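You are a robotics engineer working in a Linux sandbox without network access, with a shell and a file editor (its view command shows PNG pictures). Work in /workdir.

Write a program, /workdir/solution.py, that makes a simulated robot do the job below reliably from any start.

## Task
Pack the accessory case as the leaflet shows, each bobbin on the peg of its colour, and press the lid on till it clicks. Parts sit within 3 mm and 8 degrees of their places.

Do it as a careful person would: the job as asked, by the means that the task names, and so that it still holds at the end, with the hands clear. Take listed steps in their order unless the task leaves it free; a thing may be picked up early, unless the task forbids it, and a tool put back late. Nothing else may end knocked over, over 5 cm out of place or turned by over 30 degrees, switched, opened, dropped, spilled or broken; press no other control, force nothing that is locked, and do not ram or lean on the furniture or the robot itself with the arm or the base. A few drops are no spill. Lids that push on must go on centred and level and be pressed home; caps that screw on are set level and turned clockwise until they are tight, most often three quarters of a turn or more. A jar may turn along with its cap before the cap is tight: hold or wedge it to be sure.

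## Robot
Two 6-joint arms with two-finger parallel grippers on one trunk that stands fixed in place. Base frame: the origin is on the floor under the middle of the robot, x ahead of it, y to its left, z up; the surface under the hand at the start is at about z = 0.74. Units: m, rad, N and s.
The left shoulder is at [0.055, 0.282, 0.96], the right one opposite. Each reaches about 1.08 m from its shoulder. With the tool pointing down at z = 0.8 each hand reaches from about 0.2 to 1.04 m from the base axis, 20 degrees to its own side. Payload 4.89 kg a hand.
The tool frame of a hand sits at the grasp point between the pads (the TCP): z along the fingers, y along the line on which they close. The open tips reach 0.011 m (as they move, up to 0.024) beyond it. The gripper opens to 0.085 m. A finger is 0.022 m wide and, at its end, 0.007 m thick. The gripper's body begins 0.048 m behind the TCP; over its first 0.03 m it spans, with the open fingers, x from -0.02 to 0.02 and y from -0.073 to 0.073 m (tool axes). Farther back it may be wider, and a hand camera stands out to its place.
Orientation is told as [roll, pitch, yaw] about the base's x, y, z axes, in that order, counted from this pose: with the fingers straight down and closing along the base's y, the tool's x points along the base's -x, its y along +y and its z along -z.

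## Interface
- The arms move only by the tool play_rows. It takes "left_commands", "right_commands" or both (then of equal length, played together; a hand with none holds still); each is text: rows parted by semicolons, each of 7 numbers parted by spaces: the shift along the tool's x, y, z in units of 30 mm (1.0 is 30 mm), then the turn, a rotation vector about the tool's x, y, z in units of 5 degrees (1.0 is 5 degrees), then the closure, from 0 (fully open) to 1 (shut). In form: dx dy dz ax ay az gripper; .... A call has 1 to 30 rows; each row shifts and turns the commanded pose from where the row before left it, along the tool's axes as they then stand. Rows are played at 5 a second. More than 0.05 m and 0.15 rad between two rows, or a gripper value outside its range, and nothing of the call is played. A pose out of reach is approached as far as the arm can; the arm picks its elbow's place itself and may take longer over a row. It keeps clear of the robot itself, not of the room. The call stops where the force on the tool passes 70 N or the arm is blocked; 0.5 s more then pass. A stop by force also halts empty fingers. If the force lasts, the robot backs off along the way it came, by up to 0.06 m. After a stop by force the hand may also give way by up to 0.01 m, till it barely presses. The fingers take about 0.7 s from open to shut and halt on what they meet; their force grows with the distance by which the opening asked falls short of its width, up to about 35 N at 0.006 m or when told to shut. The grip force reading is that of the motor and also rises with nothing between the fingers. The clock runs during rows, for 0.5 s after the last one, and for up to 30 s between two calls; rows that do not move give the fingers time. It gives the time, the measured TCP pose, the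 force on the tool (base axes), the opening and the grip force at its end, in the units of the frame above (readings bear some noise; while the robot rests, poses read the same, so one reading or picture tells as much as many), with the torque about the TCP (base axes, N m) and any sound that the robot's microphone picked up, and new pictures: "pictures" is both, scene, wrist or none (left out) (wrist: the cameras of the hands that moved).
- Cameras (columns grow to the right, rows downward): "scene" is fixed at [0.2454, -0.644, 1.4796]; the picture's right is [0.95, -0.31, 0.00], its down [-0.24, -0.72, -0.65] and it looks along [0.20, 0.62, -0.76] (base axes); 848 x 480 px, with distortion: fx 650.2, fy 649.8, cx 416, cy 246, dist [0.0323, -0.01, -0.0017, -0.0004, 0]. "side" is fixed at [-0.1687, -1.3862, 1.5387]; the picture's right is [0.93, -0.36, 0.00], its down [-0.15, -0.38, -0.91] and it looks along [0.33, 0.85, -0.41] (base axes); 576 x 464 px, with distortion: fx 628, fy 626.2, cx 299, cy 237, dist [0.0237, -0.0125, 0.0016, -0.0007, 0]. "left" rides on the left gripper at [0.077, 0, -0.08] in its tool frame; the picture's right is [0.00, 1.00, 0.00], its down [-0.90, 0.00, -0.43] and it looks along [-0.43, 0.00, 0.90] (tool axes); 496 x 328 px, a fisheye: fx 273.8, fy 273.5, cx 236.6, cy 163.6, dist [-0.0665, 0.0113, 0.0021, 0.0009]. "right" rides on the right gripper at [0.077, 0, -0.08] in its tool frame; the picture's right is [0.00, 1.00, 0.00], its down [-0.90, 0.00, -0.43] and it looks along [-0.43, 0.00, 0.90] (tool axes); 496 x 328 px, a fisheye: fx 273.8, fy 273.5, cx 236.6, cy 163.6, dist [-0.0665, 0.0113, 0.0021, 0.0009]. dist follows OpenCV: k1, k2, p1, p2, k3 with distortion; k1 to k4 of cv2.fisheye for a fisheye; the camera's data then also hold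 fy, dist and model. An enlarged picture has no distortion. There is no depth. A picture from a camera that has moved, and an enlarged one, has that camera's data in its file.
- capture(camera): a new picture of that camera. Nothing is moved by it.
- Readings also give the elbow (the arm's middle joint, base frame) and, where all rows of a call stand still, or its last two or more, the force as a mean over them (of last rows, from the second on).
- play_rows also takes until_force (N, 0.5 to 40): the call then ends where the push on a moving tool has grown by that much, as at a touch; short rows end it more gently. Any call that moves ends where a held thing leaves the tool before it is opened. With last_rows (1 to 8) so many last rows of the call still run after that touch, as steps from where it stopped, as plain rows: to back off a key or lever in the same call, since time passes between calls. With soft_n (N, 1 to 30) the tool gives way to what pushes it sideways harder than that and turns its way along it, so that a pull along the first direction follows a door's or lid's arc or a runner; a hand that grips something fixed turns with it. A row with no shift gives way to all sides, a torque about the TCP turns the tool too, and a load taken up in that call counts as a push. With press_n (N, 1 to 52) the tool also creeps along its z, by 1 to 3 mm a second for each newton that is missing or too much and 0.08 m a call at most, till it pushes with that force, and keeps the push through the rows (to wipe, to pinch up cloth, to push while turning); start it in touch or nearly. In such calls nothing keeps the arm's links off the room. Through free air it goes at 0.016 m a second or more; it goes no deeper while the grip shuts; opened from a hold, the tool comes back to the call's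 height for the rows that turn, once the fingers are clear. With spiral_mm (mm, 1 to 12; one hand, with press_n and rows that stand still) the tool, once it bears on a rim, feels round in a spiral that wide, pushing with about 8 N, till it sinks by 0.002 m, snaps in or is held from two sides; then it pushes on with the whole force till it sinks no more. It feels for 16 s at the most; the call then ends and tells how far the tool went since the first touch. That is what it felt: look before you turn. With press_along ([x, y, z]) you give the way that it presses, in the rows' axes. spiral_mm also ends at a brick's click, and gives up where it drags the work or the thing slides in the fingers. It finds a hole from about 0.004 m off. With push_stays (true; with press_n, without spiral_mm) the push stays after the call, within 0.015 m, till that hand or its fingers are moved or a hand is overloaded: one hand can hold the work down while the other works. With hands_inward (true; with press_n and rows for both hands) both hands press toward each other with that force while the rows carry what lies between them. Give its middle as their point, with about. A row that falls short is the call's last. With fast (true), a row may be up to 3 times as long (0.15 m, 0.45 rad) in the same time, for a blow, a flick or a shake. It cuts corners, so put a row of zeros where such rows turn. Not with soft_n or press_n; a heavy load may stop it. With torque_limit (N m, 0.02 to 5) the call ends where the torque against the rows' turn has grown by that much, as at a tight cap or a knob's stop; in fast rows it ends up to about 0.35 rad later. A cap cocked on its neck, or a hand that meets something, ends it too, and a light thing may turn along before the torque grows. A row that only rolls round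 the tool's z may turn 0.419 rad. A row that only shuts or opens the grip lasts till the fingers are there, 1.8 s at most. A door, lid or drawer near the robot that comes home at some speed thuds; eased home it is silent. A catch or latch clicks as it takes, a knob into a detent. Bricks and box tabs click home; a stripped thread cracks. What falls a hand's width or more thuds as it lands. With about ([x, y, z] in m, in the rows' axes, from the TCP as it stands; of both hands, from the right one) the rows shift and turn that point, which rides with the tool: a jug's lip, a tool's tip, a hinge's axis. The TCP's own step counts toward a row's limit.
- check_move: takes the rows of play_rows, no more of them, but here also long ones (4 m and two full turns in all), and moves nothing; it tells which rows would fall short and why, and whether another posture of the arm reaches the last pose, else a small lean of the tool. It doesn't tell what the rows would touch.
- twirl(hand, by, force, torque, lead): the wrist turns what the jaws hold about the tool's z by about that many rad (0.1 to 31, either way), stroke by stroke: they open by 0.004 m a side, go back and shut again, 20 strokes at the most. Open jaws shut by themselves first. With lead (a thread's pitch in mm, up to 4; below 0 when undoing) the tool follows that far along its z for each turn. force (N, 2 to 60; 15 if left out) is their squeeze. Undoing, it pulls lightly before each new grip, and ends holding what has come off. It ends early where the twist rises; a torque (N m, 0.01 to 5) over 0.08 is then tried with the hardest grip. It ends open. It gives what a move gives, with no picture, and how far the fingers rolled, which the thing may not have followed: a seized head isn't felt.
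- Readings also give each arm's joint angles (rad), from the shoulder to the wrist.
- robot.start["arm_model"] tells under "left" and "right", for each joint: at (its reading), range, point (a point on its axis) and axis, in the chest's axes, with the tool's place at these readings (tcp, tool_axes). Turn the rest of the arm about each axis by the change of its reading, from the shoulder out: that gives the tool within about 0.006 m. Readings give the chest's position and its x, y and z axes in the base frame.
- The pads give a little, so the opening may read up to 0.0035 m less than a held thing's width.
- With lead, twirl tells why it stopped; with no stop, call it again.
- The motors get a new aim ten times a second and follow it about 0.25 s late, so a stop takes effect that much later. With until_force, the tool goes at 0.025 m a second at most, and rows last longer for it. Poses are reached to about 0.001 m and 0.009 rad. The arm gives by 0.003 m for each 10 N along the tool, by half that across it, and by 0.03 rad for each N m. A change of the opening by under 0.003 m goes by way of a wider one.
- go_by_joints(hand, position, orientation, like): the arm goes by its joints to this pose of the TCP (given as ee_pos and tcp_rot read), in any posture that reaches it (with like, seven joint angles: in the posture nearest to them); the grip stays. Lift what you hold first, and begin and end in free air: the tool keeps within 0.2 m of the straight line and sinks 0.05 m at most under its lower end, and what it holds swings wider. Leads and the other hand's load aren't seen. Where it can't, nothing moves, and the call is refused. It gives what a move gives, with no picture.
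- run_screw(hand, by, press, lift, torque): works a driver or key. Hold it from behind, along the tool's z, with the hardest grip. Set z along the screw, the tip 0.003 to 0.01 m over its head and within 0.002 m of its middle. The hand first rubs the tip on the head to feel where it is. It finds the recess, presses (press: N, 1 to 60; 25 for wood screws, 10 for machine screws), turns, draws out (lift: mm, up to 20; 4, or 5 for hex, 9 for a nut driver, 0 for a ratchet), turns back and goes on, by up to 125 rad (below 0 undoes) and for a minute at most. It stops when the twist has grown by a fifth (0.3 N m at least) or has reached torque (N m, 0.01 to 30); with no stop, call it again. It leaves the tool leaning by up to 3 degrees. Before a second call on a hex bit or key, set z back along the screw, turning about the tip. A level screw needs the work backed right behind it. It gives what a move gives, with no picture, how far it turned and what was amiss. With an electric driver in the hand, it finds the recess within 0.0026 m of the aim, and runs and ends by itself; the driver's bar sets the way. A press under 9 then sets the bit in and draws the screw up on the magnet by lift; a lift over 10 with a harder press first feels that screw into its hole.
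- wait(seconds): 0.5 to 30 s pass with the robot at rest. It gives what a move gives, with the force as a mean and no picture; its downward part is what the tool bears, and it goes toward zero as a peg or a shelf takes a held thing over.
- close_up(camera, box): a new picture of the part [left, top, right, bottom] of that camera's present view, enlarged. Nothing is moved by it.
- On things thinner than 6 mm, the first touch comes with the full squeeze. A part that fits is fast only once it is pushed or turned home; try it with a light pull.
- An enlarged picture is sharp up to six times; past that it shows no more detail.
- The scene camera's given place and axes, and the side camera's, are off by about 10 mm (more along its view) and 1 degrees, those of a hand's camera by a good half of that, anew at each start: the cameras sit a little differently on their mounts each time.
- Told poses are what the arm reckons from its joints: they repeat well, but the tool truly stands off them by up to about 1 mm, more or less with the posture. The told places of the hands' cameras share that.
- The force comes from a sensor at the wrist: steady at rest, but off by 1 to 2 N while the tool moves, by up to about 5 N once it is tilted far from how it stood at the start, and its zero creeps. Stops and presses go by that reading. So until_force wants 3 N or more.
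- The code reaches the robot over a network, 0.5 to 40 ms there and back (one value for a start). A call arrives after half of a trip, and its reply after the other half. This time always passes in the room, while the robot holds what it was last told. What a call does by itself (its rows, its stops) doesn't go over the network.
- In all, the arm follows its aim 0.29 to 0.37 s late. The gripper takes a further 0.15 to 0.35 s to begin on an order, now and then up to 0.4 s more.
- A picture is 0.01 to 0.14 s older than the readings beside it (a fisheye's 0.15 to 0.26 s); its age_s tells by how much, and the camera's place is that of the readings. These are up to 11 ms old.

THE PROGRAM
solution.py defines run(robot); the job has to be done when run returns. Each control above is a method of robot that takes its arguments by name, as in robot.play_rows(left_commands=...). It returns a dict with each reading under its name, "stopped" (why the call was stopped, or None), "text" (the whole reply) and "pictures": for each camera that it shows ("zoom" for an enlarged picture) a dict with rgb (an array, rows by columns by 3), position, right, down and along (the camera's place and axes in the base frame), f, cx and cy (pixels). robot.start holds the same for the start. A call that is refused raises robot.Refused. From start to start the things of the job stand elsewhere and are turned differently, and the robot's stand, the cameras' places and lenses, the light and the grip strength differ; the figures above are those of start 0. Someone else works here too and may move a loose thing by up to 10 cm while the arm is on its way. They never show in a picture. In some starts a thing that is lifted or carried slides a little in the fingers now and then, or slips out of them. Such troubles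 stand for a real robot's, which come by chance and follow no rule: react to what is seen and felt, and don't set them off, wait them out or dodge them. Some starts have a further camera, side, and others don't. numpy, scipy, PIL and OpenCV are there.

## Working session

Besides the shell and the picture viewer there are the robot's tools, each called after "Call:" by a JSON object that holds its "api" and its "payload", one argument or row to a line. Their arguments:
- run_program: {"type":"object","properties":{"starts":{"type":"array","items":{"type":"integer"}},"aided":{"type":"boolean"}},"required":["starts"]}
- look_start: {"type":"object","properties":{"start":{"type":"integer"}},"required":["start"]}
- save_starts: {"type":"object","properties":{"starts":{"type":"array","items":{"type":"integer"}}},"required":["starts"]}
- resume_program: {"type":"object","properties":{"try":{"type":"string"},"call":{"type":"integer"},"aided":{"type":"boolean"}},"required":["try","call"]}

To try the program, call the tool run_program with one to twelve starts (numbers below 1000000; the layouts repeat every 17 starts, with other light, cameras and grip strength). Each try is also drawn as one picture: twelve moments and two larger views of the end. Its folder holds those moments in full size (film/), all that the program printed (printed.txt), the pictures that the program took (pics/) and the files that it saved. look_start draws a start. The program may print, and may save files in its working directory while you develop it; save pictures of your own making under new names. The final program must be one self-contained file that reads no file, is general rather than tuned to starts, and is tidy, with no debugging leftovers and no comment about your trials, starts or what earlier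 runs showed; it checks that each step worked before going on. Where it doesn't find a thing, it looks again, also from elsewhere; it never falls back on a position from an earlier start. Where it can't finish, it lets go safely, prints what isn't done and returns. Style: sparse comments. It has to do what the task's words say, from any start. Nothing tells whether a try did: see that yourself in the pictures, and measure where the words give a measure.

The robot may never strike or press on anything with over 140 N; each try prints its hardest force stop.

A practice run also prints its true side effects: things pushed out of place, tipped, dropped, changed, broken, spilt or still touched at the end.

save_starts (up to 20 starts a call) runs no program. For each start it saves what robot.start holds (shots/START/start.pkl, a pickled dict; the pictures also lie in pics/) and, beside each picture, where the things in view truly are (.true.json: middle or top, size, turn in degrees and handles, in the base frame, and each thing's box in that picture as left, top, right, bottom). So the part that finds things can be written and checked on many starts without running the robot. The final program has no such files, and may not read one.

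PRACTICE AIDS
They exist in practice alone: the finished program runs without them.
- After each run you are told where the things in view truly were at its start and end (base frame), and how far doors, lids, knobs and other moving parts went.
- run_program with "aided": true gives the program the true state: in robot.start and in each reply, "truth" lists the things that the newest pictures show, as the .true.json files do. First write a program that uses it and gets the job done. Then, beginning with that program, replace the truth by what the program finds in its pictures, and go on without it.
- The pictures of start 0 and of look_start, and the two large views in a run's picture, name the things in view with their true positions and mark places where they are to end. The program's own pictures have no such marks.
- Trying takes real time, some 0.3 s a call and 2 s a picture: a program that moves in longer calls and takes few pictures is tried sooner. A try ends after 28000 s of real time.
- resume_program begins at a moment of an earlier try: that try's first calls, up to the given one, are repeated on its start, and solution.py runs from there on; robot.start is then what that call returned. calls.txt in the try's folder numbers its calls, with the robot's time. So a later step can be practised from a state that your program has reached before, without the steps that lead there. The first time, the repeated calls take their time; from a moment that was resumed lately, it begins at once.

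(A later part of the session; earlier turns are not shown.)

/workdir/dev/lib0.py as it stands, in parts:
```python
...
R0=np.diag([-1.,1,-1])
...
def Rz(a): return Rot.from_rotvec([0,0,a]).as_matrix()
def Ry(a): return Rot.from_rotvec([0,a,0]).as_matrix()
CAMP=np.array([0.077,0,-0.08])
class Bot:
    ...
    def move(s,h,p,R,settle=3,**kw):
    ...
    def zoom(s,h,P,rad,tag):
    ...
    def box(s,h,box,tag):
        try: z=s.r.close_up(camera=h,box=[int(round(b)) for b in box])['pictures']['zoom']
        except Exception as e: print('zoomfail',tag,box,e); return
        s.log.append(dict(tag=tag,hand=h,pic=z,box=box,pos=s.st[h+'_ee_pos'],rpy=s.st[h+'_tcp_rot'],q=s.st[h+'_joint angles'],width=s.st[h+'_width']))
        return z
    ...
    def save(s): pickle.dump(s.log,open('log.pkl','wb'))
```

```bash
mkdir -p /workdir/src; cd /workdir; cat > src/a_geometry.py <<'EOF'
"""Packs the sewing accessory case in the leaflet's order and presses its lid on.

Every thing has a small model of convex solids that is fitted to enlarged pictures from the
hand cameras. Poses are 4 x 4 matrices; models are written in mm, all else is in m.
"""
import itertools
from functools import cached_property

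import cv2
import numpy as np
from scipy.optimize import least_squares
from scipy.spatial import ConvexHull
from scipy.spatial.transform import Rotation

MM = 0.001
DEG = np.pi / 180
X, Y, Z = np.eye(3)
norm, inv = np.linalg.norm, np.linalg.inv


class Setback(Exception):
    """A step did not work and may be tried again."""


# ---------------------------------------------------------------- poses and shapes

def pose(at=(0, 0, 0), turn=(0, 0, 0)):
    T = np.eye(4)
    T[:3, :3] = turn if np.ndim(turn) == 2 else Rotation.from_rotvec(turn).as_matrix()
    T[:3, 3] = at
    return T


def spin(axis, angle):
    return pose(turn=np.asarray(axis) * angle)


def carry(T, points):
    return points @ T[:3, :3].T + T[:3, 3]


def rotvec(R):
    return Rotation.from_matrix(R[:3, :3]).as_rotvec()


def unit(v):
    return v / np.maximum(norm(v, axis=-1, keepdims=True), 1e-12)


def difference(A, B):
    """Shift and turn that take pose B to pose A."""
    return np.r_[A[:3, 3] - B[:3, 3], rotvec(A[:3, :3] @ B[:3, :3].T)]


def nudged(T, step):
    return pose(T[:3, 3] + step[:3], Rotation.from_rotvec(step[3:]).as_matrix() @ T[:3, :3])


def swing(a, b):
    """The smallest turn from direction a to direction b."""
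    axis = np.cross(a, b)
    return spin(unit(axis) if norm(axis) > 1e-9 else X, np.arctan2(norm(axis), a @ b))


def ring(radius, z, x=0, y=0, n=32):
    a = np.arange(n) * 2 * np.pi / n
    return np.c_[x + radius * np.cos(a), y + radius * np.sin(a), np.full(n, z)]


def lathe(*profile, x=0, y=0, n=32):
    return np.vstack([ring(r, z, x, y, n) for r, z in profile])


def block(xs, ys, zs, bevel=0):
    corners = np.array(list(itertools.product(xs, ys, zs)), float)
    if not bevel:
        return corners
    inward = np.sign(corners.mean(0) - corners) * bevel
    return np.vstack([corners + inward * (1 - axis) for axis in np.eye(3)])


class Shape:
    """Convex solids (corners, colour) and flat marks (outline, dark inside or not), in mm."""

    def __init__(self, *solids, marks=(), step=1.5):
        self.planes, edges, spots = [], [], []
        self.colours = [colour for _, colour in solids]
        rng = np.random.default_rng(0)
        for index, (corners, _) in enumerate(solids):
            hull = ConvexHull(corners)
            normals = hull.equations[:, :3]
            self.planes.append(np.unique(hull.equations.round(6), axis=0) * [1, 1, 1, MM])
            for i, (face, others) in enumerate(zip(hull.simplices, hull.neighbors)):
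                for k, j in enumerate(others):
                    if j > i and normals[i] @ normals[j] < 0.9999:
                        edges += self.sample(*corners[np.delete(face, k)], normals[i], normals[j],
                                             index, 0, step)
                a, b, c = corners[face]
                count = int(norm(np.cross(b - a, c - a)) / 2 / (1.6 * step) ** 2 + rng.random())
                spots += [[*p * MM, *normals[i], index]
                          for p in rng.dirichlet([1.5] * 3, count) @ corners[face]]
        for outline, dark_inside in marks:
            for a, b in zip(outline, np.roll(outline, -1, 0)):
                edges += self.sample(a, b, Z, Z, -1, 1 if dark_inside else -1, step)
        self.edges, self.spots = np.array(edges), np.array(spots).reshape(-1, 7)
        self.corners = np.vstack([s[0] for s in solids] + [m[0] for m in marks]) * MM
        self.middle = (self.corners.min(0) + self.corners.max(0)) / 2
        self.radius = norm(self.corners - self.middle, axis=1).max()

    @staticmethod
    def sample(a, b, n1, n2, solid, sense, step):
        count = max(1, round(norm(b - a) / step))
        return [[*(a + (b - a) * (i + 0.5) / count) * MM, *unit(b - a), *n1, *n2, solid, sense]
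                for i in range(count)]

    def hides(self, points, eye):
        hidden = np.zeros(len(points), bool)
        for planes in self.planes:
            here = points @ planes[:, :3].T + planes[:, 3]
            there = planes[:, :3] @ eye + planes[:, 3]
            cut = here / (here - there + 1e-15)
            enter = np.where(here > 0, np.where(there > 0, 2, cut), 0).max(1)
            leave = np.where((here <= 0) & (there > 0), cut, 1).min(1)
            hidden |= enter < leave
        return hidden

    def distance(self, points):
        """A lower bound of each point's distance from the solids, below 0 inside."""
        return np.min([(points @ p[:, :3].T + p[:, 3]).max(1) for p in self.planes], axis=0)


EOF
cat > src/b_vision.py <<'EOF'
# ---------------------------------------------------------------- pictures and model fitting

# Hue from, hue to, least saturation, after white balance.
HUES = {'red': (345, 372, 0.25), 'orange': (12, 30, 0.55), 'yellow': (44, 66, 0.3),
        'green': (105, 158, 0.3), 'teal': (163, 200, 0.2), 'blue': (205, 240, 0.22),
        'purple': (255, 325, 0.18)}


def ramp(value, low, high):
    return np.clip((value - low) / (high - low), 0, 1)


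class View:
    """An enlarged picture with the place of its camera."""

    def __init__(self, picture, camera, balance, blockers=()):
        self.rgb, self.camera, self.blockers = picture['rgb'], camera, list(blockers)
        self.f, self.centre = picture['f'], np.array([picture['cx'], picture['cy']])
        self.size = np.array(self.rgb.shape[1::-1])
        self.balance, self.masks = balance, {}

    @cached_property
    def smooth(self):
        return cv2.GaussianBlur((self.rgb * self.balance / 255).astype('f4'), (0, 0), 0.8)

    @cached_property
    def hsv(self):
        return cv2.cvtColor(self.smooth, cv2.COLOR_RGB2HSV)

    @cached_property
    def tones(self):
        """Brightness and two colour differences, damped in bright areas."""
        mix = np.array([[0.4, 0.4, 0.4], [0.9, -0.9, 0], [0.45, 0.45, -0.9]], 'f4')
        return np.log(self.smooth + 0.25) @ mix.T

    def mask(self, colour):
        """How well each pixel fits the colour, from 0 to 1."""
        if colour not in self.masks:
            hue, saturation, value = np.moveaxis(self.hsv, 2, 0)
            if colour in HUES:
                low, high, least = HUES[colour]
                off = np.abs((hue - (low + high) / 2 + 180) % 360 - 180) - (high - low) / 2
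                fit = (ramp(off, 3, -3) * ramp(saturation, least - 0.07, least + 0.07)
                       * ramp(value, 0.06, 0.12))
            elif colour == 'white':
                fit = ramp(saturation, 0.3, 0.2) * ramp(value, 0.15, 0.3)
            else:
                fit = ramp(value, 0.4, 0.25)
            self.masks[colour] = fit.astype('f4')
        return self.masks[colour]

    def project(self, points):
        local = (points - self.camera[:3, 3]) @ self.camera[:3, :3]
        return self.centre + self.f * local[..., :2] / np.maximum(local[..., 2:], 1e-4)

    def on_level(self, pixels, z):
        rays = np.c_[(np.reshape(pixels, (-1, 2)) - self.centre) / self.f, np.ones(np.size(pixels) // 2)]
        rays = rays @ self.camera[:3, :3].T
        return self.camera[:3, 3] + rays * (z - self.camera[2, 3]) / np.minimum(rays[:, 2:], -1e-3)

    def pixel_size(self, point):
        return max((point - self.camera[:3, 3]) @ self.camera[:3, 2], 0.01) / self.f

    def within(self, points, margin=3):
        pixels = self.project(points)
        return ((pixels > margin) & (pixels < self.size - 1 - margin)).all(-1)

    def sees(self, shape, T, points, others):
        """Which of the shape's own points are in plain view."""
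        eye, placed = self.camera[:3, 3], carry(T, points)
        seen = self.within(placed) & ~shape.hides(points, carry(inv(T), eye))
        for other, place in [*self.blockers, *others]:
            if seen.any():
                back = inv(place)
                seen[seen] = ~other.hides(carry(back, placed[seen]), carry(back, eye))
        return seen


def read(image, pixels):
    pixels = pixels.astype('f4')
    return cv2.remap(image, pixels[..., 0], pixels[..., 1], cv2.INTER_LINEAR,
                     borderMode=cv2.BORDER_REPLICATE)


def visible_edges(view, shape, T, others, most):
    """Outline, crease and mark samples in view, and which of them are outline."""
    edges = shape.edges
    toward = unit(carry(inv(T), view.camera[:3, 3]) - edges[:, :3])
    facing1, facing2 = (toward * edges[:, 6:9]).sum(1), (toward * edges[:, 9:12]).sum(1)
    outline = facing1 * facing2 < 0
    sharp = ((edges[:, 6:9] * edges[:, 9:12]).sum(1) < 0.55) | (edges[:, 13] != 0)
    chosen = np.flatnonzero(outline | (sharp & (np.minimum(facing1, facing2) > 0.1)))
    chosen = chosen[view.within(carry(T, edges[chosen, :3]))]
    chosen = chosen[np.linspace(0, len(chosen) - 1, min(len(chosen), most)).astype(int)]
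    edges, outline = edges[chosen], outline[chosen]
    lifted = edges[:, :3] + 0.03 * MM * unit(edges[:, 6:9] + edges[:, 9:12])
    seen = view.sees(shape, T, lifted, others)
    return edges[seen], outline[seen]


def match_edges(view, shape, T, edges, outline, reach):
    """Seeks each edge sample across its line: offsets (m), strengths and 3D search directions."""
    points = carry(T, edges[:, :3])
    tangent = edges[:, 3:6] @ T[:3, :3].T
    outward = np.where(edges[:, 13:] != 0, np.cross(edges[:, 3:6], Z) * edges[:, 13:],
                       edges[:, 6:9] + edges[:, 9:12]) @ T[:3, :3].T
    across = unit(np.cross(tangent, points - view.camera[:3, 3]))
    across *= np.where((across * outward).sum(1) < 0, -1, 1)[:, None]
    pixels = view.project(points)
    along = unit(view.project(points + 0.1 * MM * tangent) - pixels)
    normal = along[:, ::-1] * [1, -1]
    rate = ((view.project(points + 0.1 * MM * across) - pixels) * normal).sum(1) / (0.1 * MM)
    normal *= np.sign(rate)[:, None]
    span = max(reach / view.pixel_size(points.mean(0)), 2.5)
    stride = max(1, span / 20)
    steps = np.arange(-int(span / stride) - 2, int(span / stride) + 3) * stride
    line = pixels[:, None] + steps[:, None] * normal[:, None]
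    rise = sum(read(view.tones, line + k * along[:, None]) for k in (-1.5, 0, 1.5)) / 3
    rise = rise[:, 2:] - rise[:, :-2]
    sideways = read(view.tones, line + along[:, None]) - read(view.tones, line - along[:, None])
    strength = np.maximum(norm(rise, axis=2) - 0.7 * norm(sideways[:, 1:-1], axis=2), 0)
    strength[(edges[:, 13:] != 0) & (rise[..., 0] < 0)] = 0
    merit = np.sqrt(strength) * np.exp(-0.5 * (steps[1:-1] / span) ** 2)
    for index, colour in enumerate(shape.colours):
        rows = outline & (edges[:, 12] == index)
        if colour and rows.any():
            mask, gap = view.mask(colour), (1.5 + stride) * normal[rows, None]
            inside, outside = (read(mask, line[rows, 1:-1] + k * gap) for k in (-1, 1))
            merit[rows] *= 0.3 + inside * (1 - 0.7 * outside)
    peak = (strength[:, 1:-1] >= strength[:, 2:]) & (strength[:, 1:-1] >= strength[:, :-2])
    best = (merit[:, 1:-1] * peak).argmax(1)
    rows = np.arange(len(best))
    a, b, c = (strength[rows, best + k] for k in range(3))
    offset = steps[best + 2] + stride * np.clip(0.5 * (a - c) / np.minimum(a - 2 * b + c, -1e-6), -1, 1)
    return offset / np.abs(rate), b * peak[rows, best], across, points


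def fit(views, shape, T, reaches, others=(), prior=None, most=260):
    """Refines the pose on the edges in the views; gives it with its information matrix."""
    information = np.zeros((6, 6))
    for reach in np.repeat(reaches, 2) * MM:
        rows, offsets, weights, scales = [], [], [], []
        for view in views:
            edges, outline = visible_edges(view, shape, T, others, most)
            if len(edges) >= 4:
                offset, strength, across, points = match_edges(view, shape, T, edges, outline, reach)
                rows.append(np.c_[across, np.cross(points - T[:3, 3], across)])
                offsets.append(offset)
                weights.append(ramp(strength, 0.015, 0.08))
                scales.append(np.full(len(edges), max(0.2 * reach, 0.6 * view.pixel_size(points.mean(0)))))
        if not rows:
            break
        J, offset, weight, scale = (np.concatenate(v) for v in (rows, offsets, weights, scales))
        hold, pull = np.diag([1 / 0.01 ** 2] * 3 + [1 / 0.3 ** 2] * 3), np.zeros(6)
        if prior is not None:
            hold, pull = hold + prior[1], prior[1] @ difference(prior[0], T)
        step = np.zeros(6)
        for widen in (3, 2, 1, 1):
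            trust = weight / (1 + ((offset - J @ step) / (widen * scale)) ** 2) / (3 * scale) ** 2
            information = (J.T * trust) @ J
            step = np.linalg.solve(information + hold, (J.T * trust) @ offset + pull)
        T = nudged(T, step)
    return T, information


def agreement(views, shape, T, others=(), slack=0.3):
    """From 0 to 1: how well the views bear out the shape's edges and colours at this pose."""
    hits, shades = [], []
    for view in views:
        edges, outline = visible_edges(view, shape, T, others, 300)
        if len(edges) < 12:
            continue
        near = max(slack * MM, 1.1 * view.pixel_size(carry(T, shape.middle)))
        offset, strength, _, _ = match_edges(view, shape, T, edges, outline, 2 * near)
        hits.append(ramp(strength, 0.015, 0.05) * ramp(np.abs(offset), 1.6 * near, 0.6 * near))
        toward = unit(carry(inv(T), view.camera[:3, 3]) - shape.spots[:, :3])
        spots = shape.spots[(toward * shape.spots[:, 3:6]).sum(1) > 0.3]
        spots = spots[::max(1, len(spots) // 200)]
        spots = spots[view.sees(shape, T, spots[:, :3] + 0.03 * MM * spots[:, 3:6], others)]
        for index, colour in enumerate(shape.colours):
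            own = spots[spots[:, 6] == index, :3]
            if colour and len(own):
                shades.append(read(view.mask(colour), view.project(carry(T, own))[None])[0])
    if not hits:
        return 0.0
    return float(np.concatenate(hits).mean() * (np.concatenate(shades).mean() ** 0.7 if shades else 1))


EOF
cat > dev/models0.py <<'EOF'
def bobbin(c='red',R=10,r=9.3,H=12,fl=1.3,hole=2.7):
    h=H/2
    return Shape((lathe((R,-h),(R,-h+fl)),c),(lathe((r,-h+fl),(r,h-fl)),c),(lathe((R,h-fl),(R,h)),c),(lathe((hole+.6,h),(hole+.6,h+.05),n=16),None))
def stopper(R=16,t=4,hub=6.6,H=17,hole=3,ch=.7):
    h=H/2
    return Shape((lathe((R-ch,-h),(R,-h+ch),(R,-h+t-ch),(R-ch,-h+t)),'white'),(lathe((hub,-h+t),(hub,h-ch),(hub-ch,h)),'white'),(lathe((hole,h),(hole,h+.05),n=16),None))
def tape(R=21.5,H=17,ch=1.5,lab=16.2):
    h=H/2
    return Shape((lathe((R-ch,-h),(R,-h+ch),(R,h-ch),(R-ch,h),n=40),'purple'),(lathe((lab,h),(lab,h+.1)),'white'),step=2.5)
def tube(R=8,H=58,ch=.8):
    h=H/2
    return Shape((lathe((R-ch,-h),(R,-h+ch),(R,h-ch),(R-ch,h)),'green'))
def dropper(R=10,z1=8,z2=36,z3=44,z4=50,rc=6,z5=58,rt=2,H=72):
    h=H/2
    return Shape((lathe((R,-h),(R,z1-h)),'yellow'),(lathe((R,z1-h),(R,z2-h)),'white'),(lathe((R,z2-h),(R,z3-h),(rc,z4-h)),'yellow'),(lathe((rc,z4-h),(rc,z5-h),(rt,h)),'red'))
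def thimble(R=9.5,t=2,r0=8.9,r1=7.6,z1=17,r2=5,H=20):
    h=H/2
    return Shape((lathe((R,-h),(R,t-h)),'orange'),(lathe((r0,t-h),(r1,z1-h),(r2,h)),'orange'))
def brush(x1=12,x2=22,w=6,h=7.5,b=1,fw=4.8,fh=6,bw=4,bh=5.5):
    return Shape((block((-38,x1),(-w,w),(-h,h),b),'orange'),(block((x1,x2),(-fw,fw),(-fh,fh)),None),(block((x2,38),(-bw,bw),(-bh,bh)),'black'))
def slide(L=33,w=10,t=8,bl=6,bw=9.5,H=17,sl=22,sw=4,b=.5):
    h=H/2
    return Shape((block((-L,L),(-w,w),(-h,t-h)),'white'),(block((-bl,bl),(-bw,bw),(t-h,h)),None),(block((-sl,sl),(-sw,sw),(t-h,t-h+.05)),None))
EOF
cat > dev/viz.py <<'EOF'
import pickle,inspect
from PIL import Image,ImageDraw
def overlay(view,items,scale=1,label=''):
    im=cv2.resize(view.rgb,None,fx=scale,fy=scale,interpolation=cv2.INTER_CUBIC).copy()
    for k,(shape,T) in enumerate(items):
        e,o=visible_edges(view,shape,T,[],1500)
        if len(e)==0: continue
        for p,oo in zip(view.project(carry(T,e[:,:3])),o):
            cv2.circle(im,tuple(int(v) for v in ((p+.5)*scale-.5)*16),16,(0,255,0) if oo else (0,255,255),-1,cv2.LINE_AA,4)
    if label: cv2.putText(im,label,(3,14),0,.5,(255,0,255),1,cv2.LINE_AA)
    return im
def sheet(ims,out,cols):
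    h=max(i.shape[0] for i in ims);w=max(i.shape[1] for i in ims);rows=(len(ims)+cols-1)//cols
    M=np.zeros((h*rows,w*cols,3),'u1')
    for j,im in enumerate(ims): M[j//cols*h:j//cols*h+im.shape[0],j%cols*w:j%cols*w+im.shape[1]]=im
    Image.fromarray(M).save(out)
EOF
cat > dev/fitparts.py <<'EOF'
for f in ['src/a_geometry.py','src/b_vision.py','dev/models0.py','dev/viz.py']: exec(open(f).read())
import sys
L=pickle.load(open('runs/003_start13/log.pkl','rb'))
he=np.array([0.27,1.22,-2.45,-8.1,-10.01,2.34])*1e-3
def mk(e):
    p=e['pic'];A=Rotation.from_matrix(np.stack([p['right'],p['down'],p['along']],1)).as_matrix()
    return View(p,pose(p['position'],A)@pose(he[:3],he[3:]),np.array([.93,1,1.1]))
init=dict(bobbin=pose([.44,.047,.767]),stopper=pose([.521,.163,.761]),tape=pose([.394,.236,.761]),tube=pose([.63,.257,.765],X*np.pi/2),dropper=pose([.386,.117,.789]),thimble=pose([.47,.182,.763]),
 brush=pose([.696,.315,.755])@spin(Z,29*DEG)@spin(Y,16*DEG),slide=pose([.477,.268,.761],Z*DEG))
ims=[]
for n in sys.argv[1:]:
    F=globals()[n];V=[mk(e) for e in L if e['tag']==n]
    if n in('slide','tape'):V=V[:2]
    par={k:v.default for k,v in inspect.signature(F).parameters.items() if k!='c'}
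    T,_=fit(V,F(),init[n],[4,2,1,.5])
    def cost(par,T):
        s=F(**par,);tot=[]
        Ts=[]
        for v in V:
            e,o=visible_edges(v,s,T,[],2000);off,st,_,_=match_edges(v,s,T,e,o,.8*MM)
            tot.append(1-ramp(st,.015,.06)*np.exp(-(off/(.3*MM))**2))
        return np.concatenate(tot).mean()
    c=cost(par,T)
    for d in (1,.5,.25,.25,.1,.1):
        for k in par:
            for sg in(1,-1):
                while True:
                    q=dict(par);q[k]=round(par[k]+sg*d,2)
                    if q[k]<=0.05:break
                    try: c2=cost(q,T)
                    except Exception: break
                    if c2<c-1e-3: par,c=q,c2
                    else: break
        T,_=fit(V,F(**par),T,[1,.5]);c=cost(par,T)
    print(n,par,T[:3,3].round(4),T[:3,2].round(3),round(c,3),round(agreement(V,F(**par),T),2))
    ims+=[overlay(v,[(F(**par),T)],1.5) for v in (V[0],V[-1])]
sheet(ims,'view/a.png',2 if len(ims)<5 else 4)
EOF
time python3 dev/fitparts.py bobbin stopper tape tube dropper thimble brush slide
```

```text
bobbin {'R': 10.25, 'r': 9.8, 'H': 11.9, 'fl': 0.1, 'hole': 3.05} [0.44   0.0464 0.7672] [-0.003  0.011  1.   ] 0.225 0.89
stopper {'R': 16, 't': 4, 'hub': 6.85, 'H': 16.9, 'hole': 3.25, 'ch': 0.7} [0.521  0.1626 0.7621] [-0.006  0.001  1.   ] 0.359 0.79
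tape {'R': 21.8, 'H': 17.8, 'ch': 1.6, 'lab': 17.05} [0.3943 0.2353 0.7615] [-0.004  0.003  1.   ] 0.293 0.79
tube {'R': 8, 'H': 58.35, 'ch': 1.15} [0.6302 0.2567 0.7651] [-0.004 -1.    -0.001] 0.337 0.77
dropper {'R': 9.9, 'z1': 7.7, 'z2': 35.9, 'z3': 45.5, 'z4': 50.1, 'rc': 5.9, 'z5': 57, 'rt': 1.9, 'H': 72} [0.3859 0.1166 0.7902] [ 0.002 -0.002  1.   ] 0.395 0.63
thimble {'R': 9.4, 't': 2, 'r0': 6.7, 'r1': 7.6, 'z1': 16.85, 'r2': 5.6, 'H': 19} [0.4701 0.1815 0.7633] [ 0.01  -0.008  1.   ] 0.443 0.57
brush {'x1': 11.8, 'x2': 20.8, 'w': 6, 'h': 7.0, 'b': 1.25, 'fw': 4.55, 'fh': 6.1, 'bw': 3.5, 'bh': 5.5} [0.6961 0.3144 0.7551] [0.265 0.029 0.964] 0.378 0.71
slide {'L': 33.1, 'w': 10, 't': 8, 'bl': 6, 'bw': 9.5, 'H': 16.85, 'sl': 22, 'sw': 3.85, 'b': 0.5} [0.477  0.2675 0.7611] [ 0.001 -0.011  1.   ] 0.347 0.76
real	0m33.269s
user	0m32.193s
sys	0m0.428s
```

View /workdir/view/a.png

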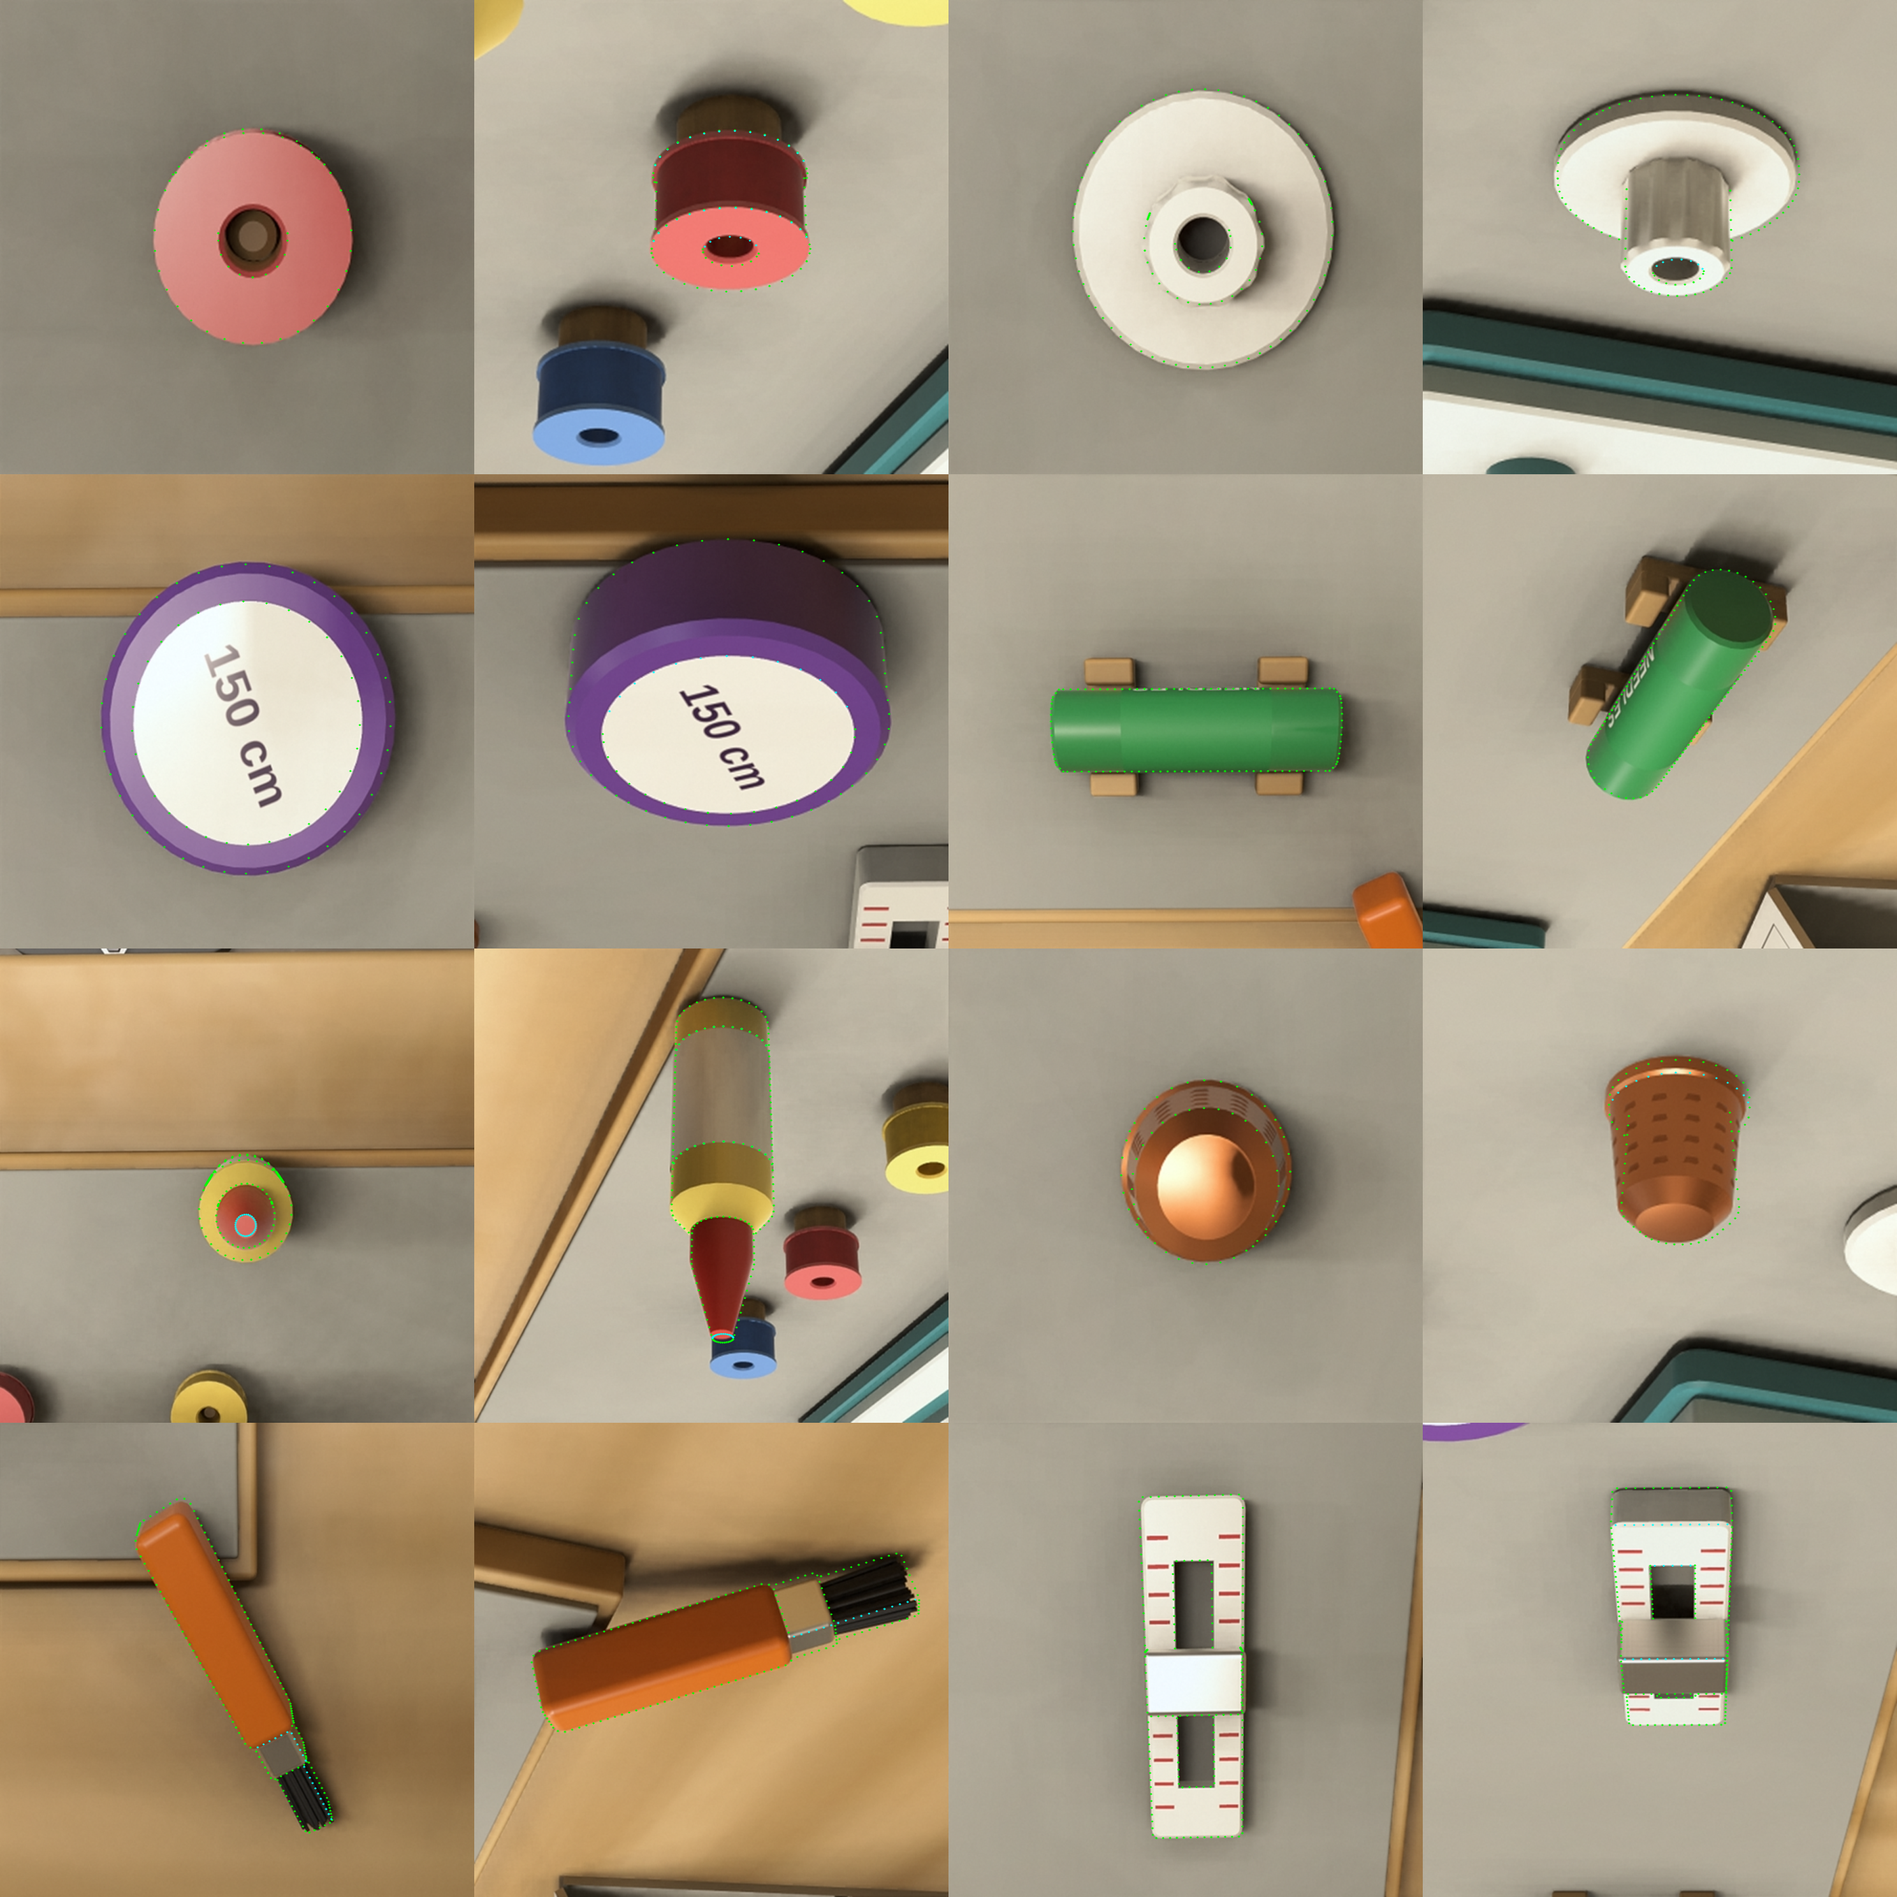

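```bash
cd /workdir; cat > dev/m2.py <<'EOF'
import time
def run(robot):
    b=Bot(robot); T=robot.start['truth']; D=np.radians
    get=lambda n:[np.array(t['centre']) for t in T if n in t['name']][0]
    c=get('accessory case')
    b.move('right',[0.45,-0.5,1.05],R0)
    def show(tag):
        print(tag,b.st['t'],b.st['left_ee_pos'],b.st['left_tcp_rot'],b.st['left_joint angles'],b.st['left_ft_force'])
    def pic(tag):
        z=b.zoom('left',c+[0,.04,0],.06,tag); print('   cam',z['position'],z['along'],z['right'])
    for P in (c+[0,.04,0],c+[0.02,.06,0]):
        R=R0;d=R@np.array([-np.sin(D(15)),0,np.cos(D(15))])
        b.move('left',P-d*.19-R@CAMP,R,settle=0);show('arr');pic('settle')
        for i in range(3):
            b.st=robot.wait(seconds=.5);show('wait');pic('settle')
    for i in range(8):
        b.rows('left',[[0.01,0,0,0,0,0,0]]+[[0]*7]*3);show('x-.3')
        if i%2: pic('step')
    for i in range(6):
        b.rows('left',[[0,0.01,0,0,0,0,0]]+[[0]*7]*3);show('y+.3')
    for i in range(4):
        b.rows('left',[[0,-0.02,0,0,0,0,0]]+[[0]*7]*3);show('y-.6')
    for i in range(6):
        b.rows('left',[[0,0,0,0,0,.03,0]]+[[0]*7]*3);show('yaw.15deg')
    # touch
    spot=c+[0.0,0.19,0]
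    for g in (0,.3,.6,.75,.9):
        b.g['left']=g
        b.move('left',[spot[0],spot[1],0.753+0.034],R0)
        b.rows('left',[[0,0,1/30,0,0,0,g]]*28,until_force=4);show('touch %g'%g)
        b.st=robot.wait(seconds=.5);show('wait');print(b.st['left_width'],b.st['text'][-300:] if g==0 else '')
        for i in range(2):
            b.rows('left',[[0,0,1/30,0,0,0,g]]+[[0]*6+[g]]*3);show('  +1')
        b.move('left',[spot[0],spot[1],0.753+0.034],R0)
    b.move('left',[spot[0],spot[1],0.95],R0)
    b.g['left']=0
    lf=get('leaflet')
    for p,tl in (([.55,.25,1.08],0),([.55,-.05,1.08],0),([.7,.05,1.1],0)):
        b.move('left',p,R0@Ry(D(tl)));b.box('left',[40,0,450,300],'leaflet')
    b.move('left',[.45,.5,1.05],R0)
    P=get('case lid')
    for yaw,off,dist,tilt in [(0,10,.28,0),(60,20,.3,0),(0,28,.3,-30),(70,28,.3,-30),(-50,28,.3,-30)]:
        b.view('right',P,D(yaw),D(off),dist,D(tilt)); b.zoom('right',P,.15,'lid');b.zoom('right',P+[0,0,.02],.04,'handle')
    for yaw,off,dist,tilt in [(0,20,.26,0),(0,20,.26,15),(90,20,.26,0),(-60,20,.26,0),(0,20,.26,-25)]:
        b.view('right',c,D(yaw),D(off),dist,D(tilt)); b.zoom('right',c,.14,'rcase')
    b.box('right',[80,130,400,328],'rfingers')
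    # the right hand looks at the left one
    b.move('right',[0.5,-0.25,1.05],R0)
    b.move('right',[0.5,-0.15,1.05],Rot.from_rotvec([D(65),0,0]).as_matrix()@Rz(D(90))@R0)
    for yaw,g in ((0,0),(90,0),(90,.7)):
        b.g['left']=g
        b.move('left',[0.5,0.15,1.05],Rz(D(yaw))@R0,settle=5)
        b.zoom('right',[.5,.15,1.17],.2,'hand');b.log[-1]['other']=b.pose('left')
        b.zoom('right',[.5,.15,1.08],.09,'hand');b.log[-1]['other']=b.pose('left')
    print(robot.check_move(left_commands='0 0 20 0 0 0 0;0 -12 0 0 0 0 0;0 0 0 0 0 40 0'))
    print(robot.check_move(left_commands='0 0 2 0 0 0 0;0 -1 0 0 0 0 0'))
    b.save()
EOF
cat dev/lib0.py dev/m2.py > solution.py
```

```text
(no output)
```

Call:
{"api": "run_program", "payload": {
  "starts": [2],
  "aided": true
}}

```text
start 2: the program ran to its end; ended at 166 s after 122 calls; force stops 0; side effects: none; picture: runs/004_start2/film.png
truly, at the start (base frame, m): plastic bobbin middle [0.49, 0.095, 0.767], turned -90.0 degrees; plastic bobbin middle [0.49, 0.035, 0.767], turned -90.0 degrees; plastic bobbin middle [0.49, 0.155, 0.767], turned -90.0 degrees; spool stopper middle [0.436, -0.095, 0.761], turned 77.0 degrees; copper thimble middle [0.772, 0.061, 0.748], turned -94.0 degrees; tape measure middle [0.623, 0.344, 0.761], turned 136.0 degrees; oil dropper middle [0.59, 0.404, 0.776], turned 172.0 degrees; needle tube middle [0.68, 0.305, 0.765], turned 166.0 degrees; buttonhole slide middle [0.408, 0.11, 0.748], turned -95.0 degrees; cleaning brush middle [0.679, 0.215, 0.76], turned 143.0 degrees; case lid middle [0.59, -0.167, 0.777], turned 0.0 degrees; accessory case middle [0.62, 0.055, 0.767], turned -90.0 degrees; accessory board middle [0.575, 0.055, 0.753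], turned -90.0 degrees; accessory leaflet middle [0.871, -0.022, 0.873], turned -96.0 degrees
truly, at the end (base frame, m): plastic bobbin middle [0.49, 0.095, 0.767], turned -90.0 degrees; plastic bobbin middle [0.49, 0.035, 0.767], turned -90.0 degrees; plastic bobbin middle [0.49, 0.155, 0.767], turned -90.0 degrees; spool stopper middle [0.436, -0.095, 0.761], turned 77.0 degrees; copper thimble middle [0.772, 0.061, 0.748], turned -94.0 degrees; tape measure middle [0.623, 0.344, 0.761], turned 136.0 degrees; oil dropper middle [0.59, 0.404, 0.776], turned 172.0 degrees; needle tube middle [0.68, 0.305, 0.765], turned 166.0 degrees; buttonhole slide middle [0.408, 0.11, 0.748], turned -95.0 degrees; cleaning brush middle [0.679, 0.215, 0.76], turned 143.0 degrees; case lid middle [0.59, -0.167, 0.777], turned 0.0 degrees; accessory case middle [0.62, 0.055, 0.767], turned -90.0 degrees; accessory board middle [0.575, 0.055, 0.753], turned -90.0 degrees; accessory leaflet middle [0.871, -0.022, 0.873], turned -96.0 degrees
 0.028], 'yaw': -90.0, 'tilt': 0, 'foot_top_z': [0.753, 0.781]}, {'name': 'accessory board', 'centre': [0.575, 0.055, 0.753], 'size': [0.62, 0.3, 0.027], 'yaw': -90.0, 'tilt': 0, 'foot_top_z': [0.74, 0.767]}, {'name': 'accessory leaflet', 'centre': [0.871, -0.022, 0.873], 'size': [0.42, 0.193, 0.265], 'yaw': -96.0, 'tilt': 0, 'foot_top_z': [0.74, 1.005]}], 'pictures': {}}
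{'stopped': None, 'text': 'every row is in reach', 'every row is in reach': '', 'truth': [{'name': 'plastic bobbin', 'centre': [0.49, 0.095, 0.767], 'size': [0.02, 0.02, 0.012], 'yaw': -90.0, 'tilt': 0, 'foot_top_z': [0.761, 0.773]}, {'name': 'plastic bobbin', 'centre': [0.49, 0.035, 0.767], 'size': [0.02, 0.02, 0.012], 'yaw': -90.0, 'tilt': 0, 'foot_top_z': [0.761, 0.773]}, {'name': 'plastic bobbin', 'centre': [0.49, 0.155, 0.767], 'size': [0.02, 0.02, 0.012], 'yaw': -90.0, 'tilt': 0, 'foot_top_z': [0.761, 0.773]}, {'name': 'spool stopper', 'centre': [0.436, -0.095, 0.761], 'size': [0.032, 0.032, 0.017], 'yaw': 77.0, 'tilt': 0, 'foot_top_z': [0.753, 0.77]}, {'name': 'copper thimble', 'centre': [0.772, 0.061, 0.748], 'size': [0.019, 0.019, 0.02], 'yaw': -94.0, 'tilt': 97, 'foot_top_z': [0.738, 0.759]}, {'name': 'tape measure', 'centre': [0.623, 0.344, 0.761], 'size': [0.043, 0.043, 0.017], 'yaw': 136.0, 'tilt': 0, 'foot_top_z': [0.753, 0.77]}, {'name': 'oil dropper', 'centre': [0.59, 0.404, 0.776], 'size': [0.02, 0.02, 0.072], 'yaw': 172.0, 'tilt': 0, 'foot_top_z': [0.74, 0.812]}, {'name': 'needle tube', 'centre': [0.68, 0.305, 0.765], 'size': [0.016, 0.016, 0.058], 'yaw': 166.0, 'tilt': 90, 'foot_top_z': [0.757, 0.773]}, {'name': 'buttonhole slide', 'centre': [0.408, 0.11, 0.748], 'size': [0.066, 0.02, 0.017], 'yaw': -95.0, 'tilt': 0, 'foot_top_z': [0.74, 0.757]}, {'name': 'cleaning brush', 'centre': [0.679, 0.215, 0.76], 'size': [0.076, 0.012, 0.015], 'yaw': 143.0, 'tilt': 0, 'foot_top_z': [0.753, 0.768]}, {'name': 'case lid', 'centre': [0.59, -0.167, 0.777], 'size': [0.22, 0.15, 0.048], 'yaw': 0.0, 'tilt': 0, 'foot_top_z': [0.753, 0.801]}, {'name': 'accessory case', 'centre': [0.62, 0.055, 0.767], 'size': [0.22, 0.15, 0.028], 'yaw': -90.0, 'tilt': 0, 'foot_top_z': [0.753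, 0.781]}, {'name': 'accessory board', 'centre': [0.575, 0.055, 0.753], 'size': [0.62, 0.3, 0.027], 'yaw': -90.0, 'tilt': 0, 'foot_top_z': [0.74, 0.767]}, {'name': 'accessory leaflet', 'centre': [0.871, -0.022, 0.873], 'size': [0.42, 0.193, 0.265], 'yaw': -96.0, 'tilt': 0, 'foot_top_z': [0.74, 1.005]}], 'pictures': {}}
```

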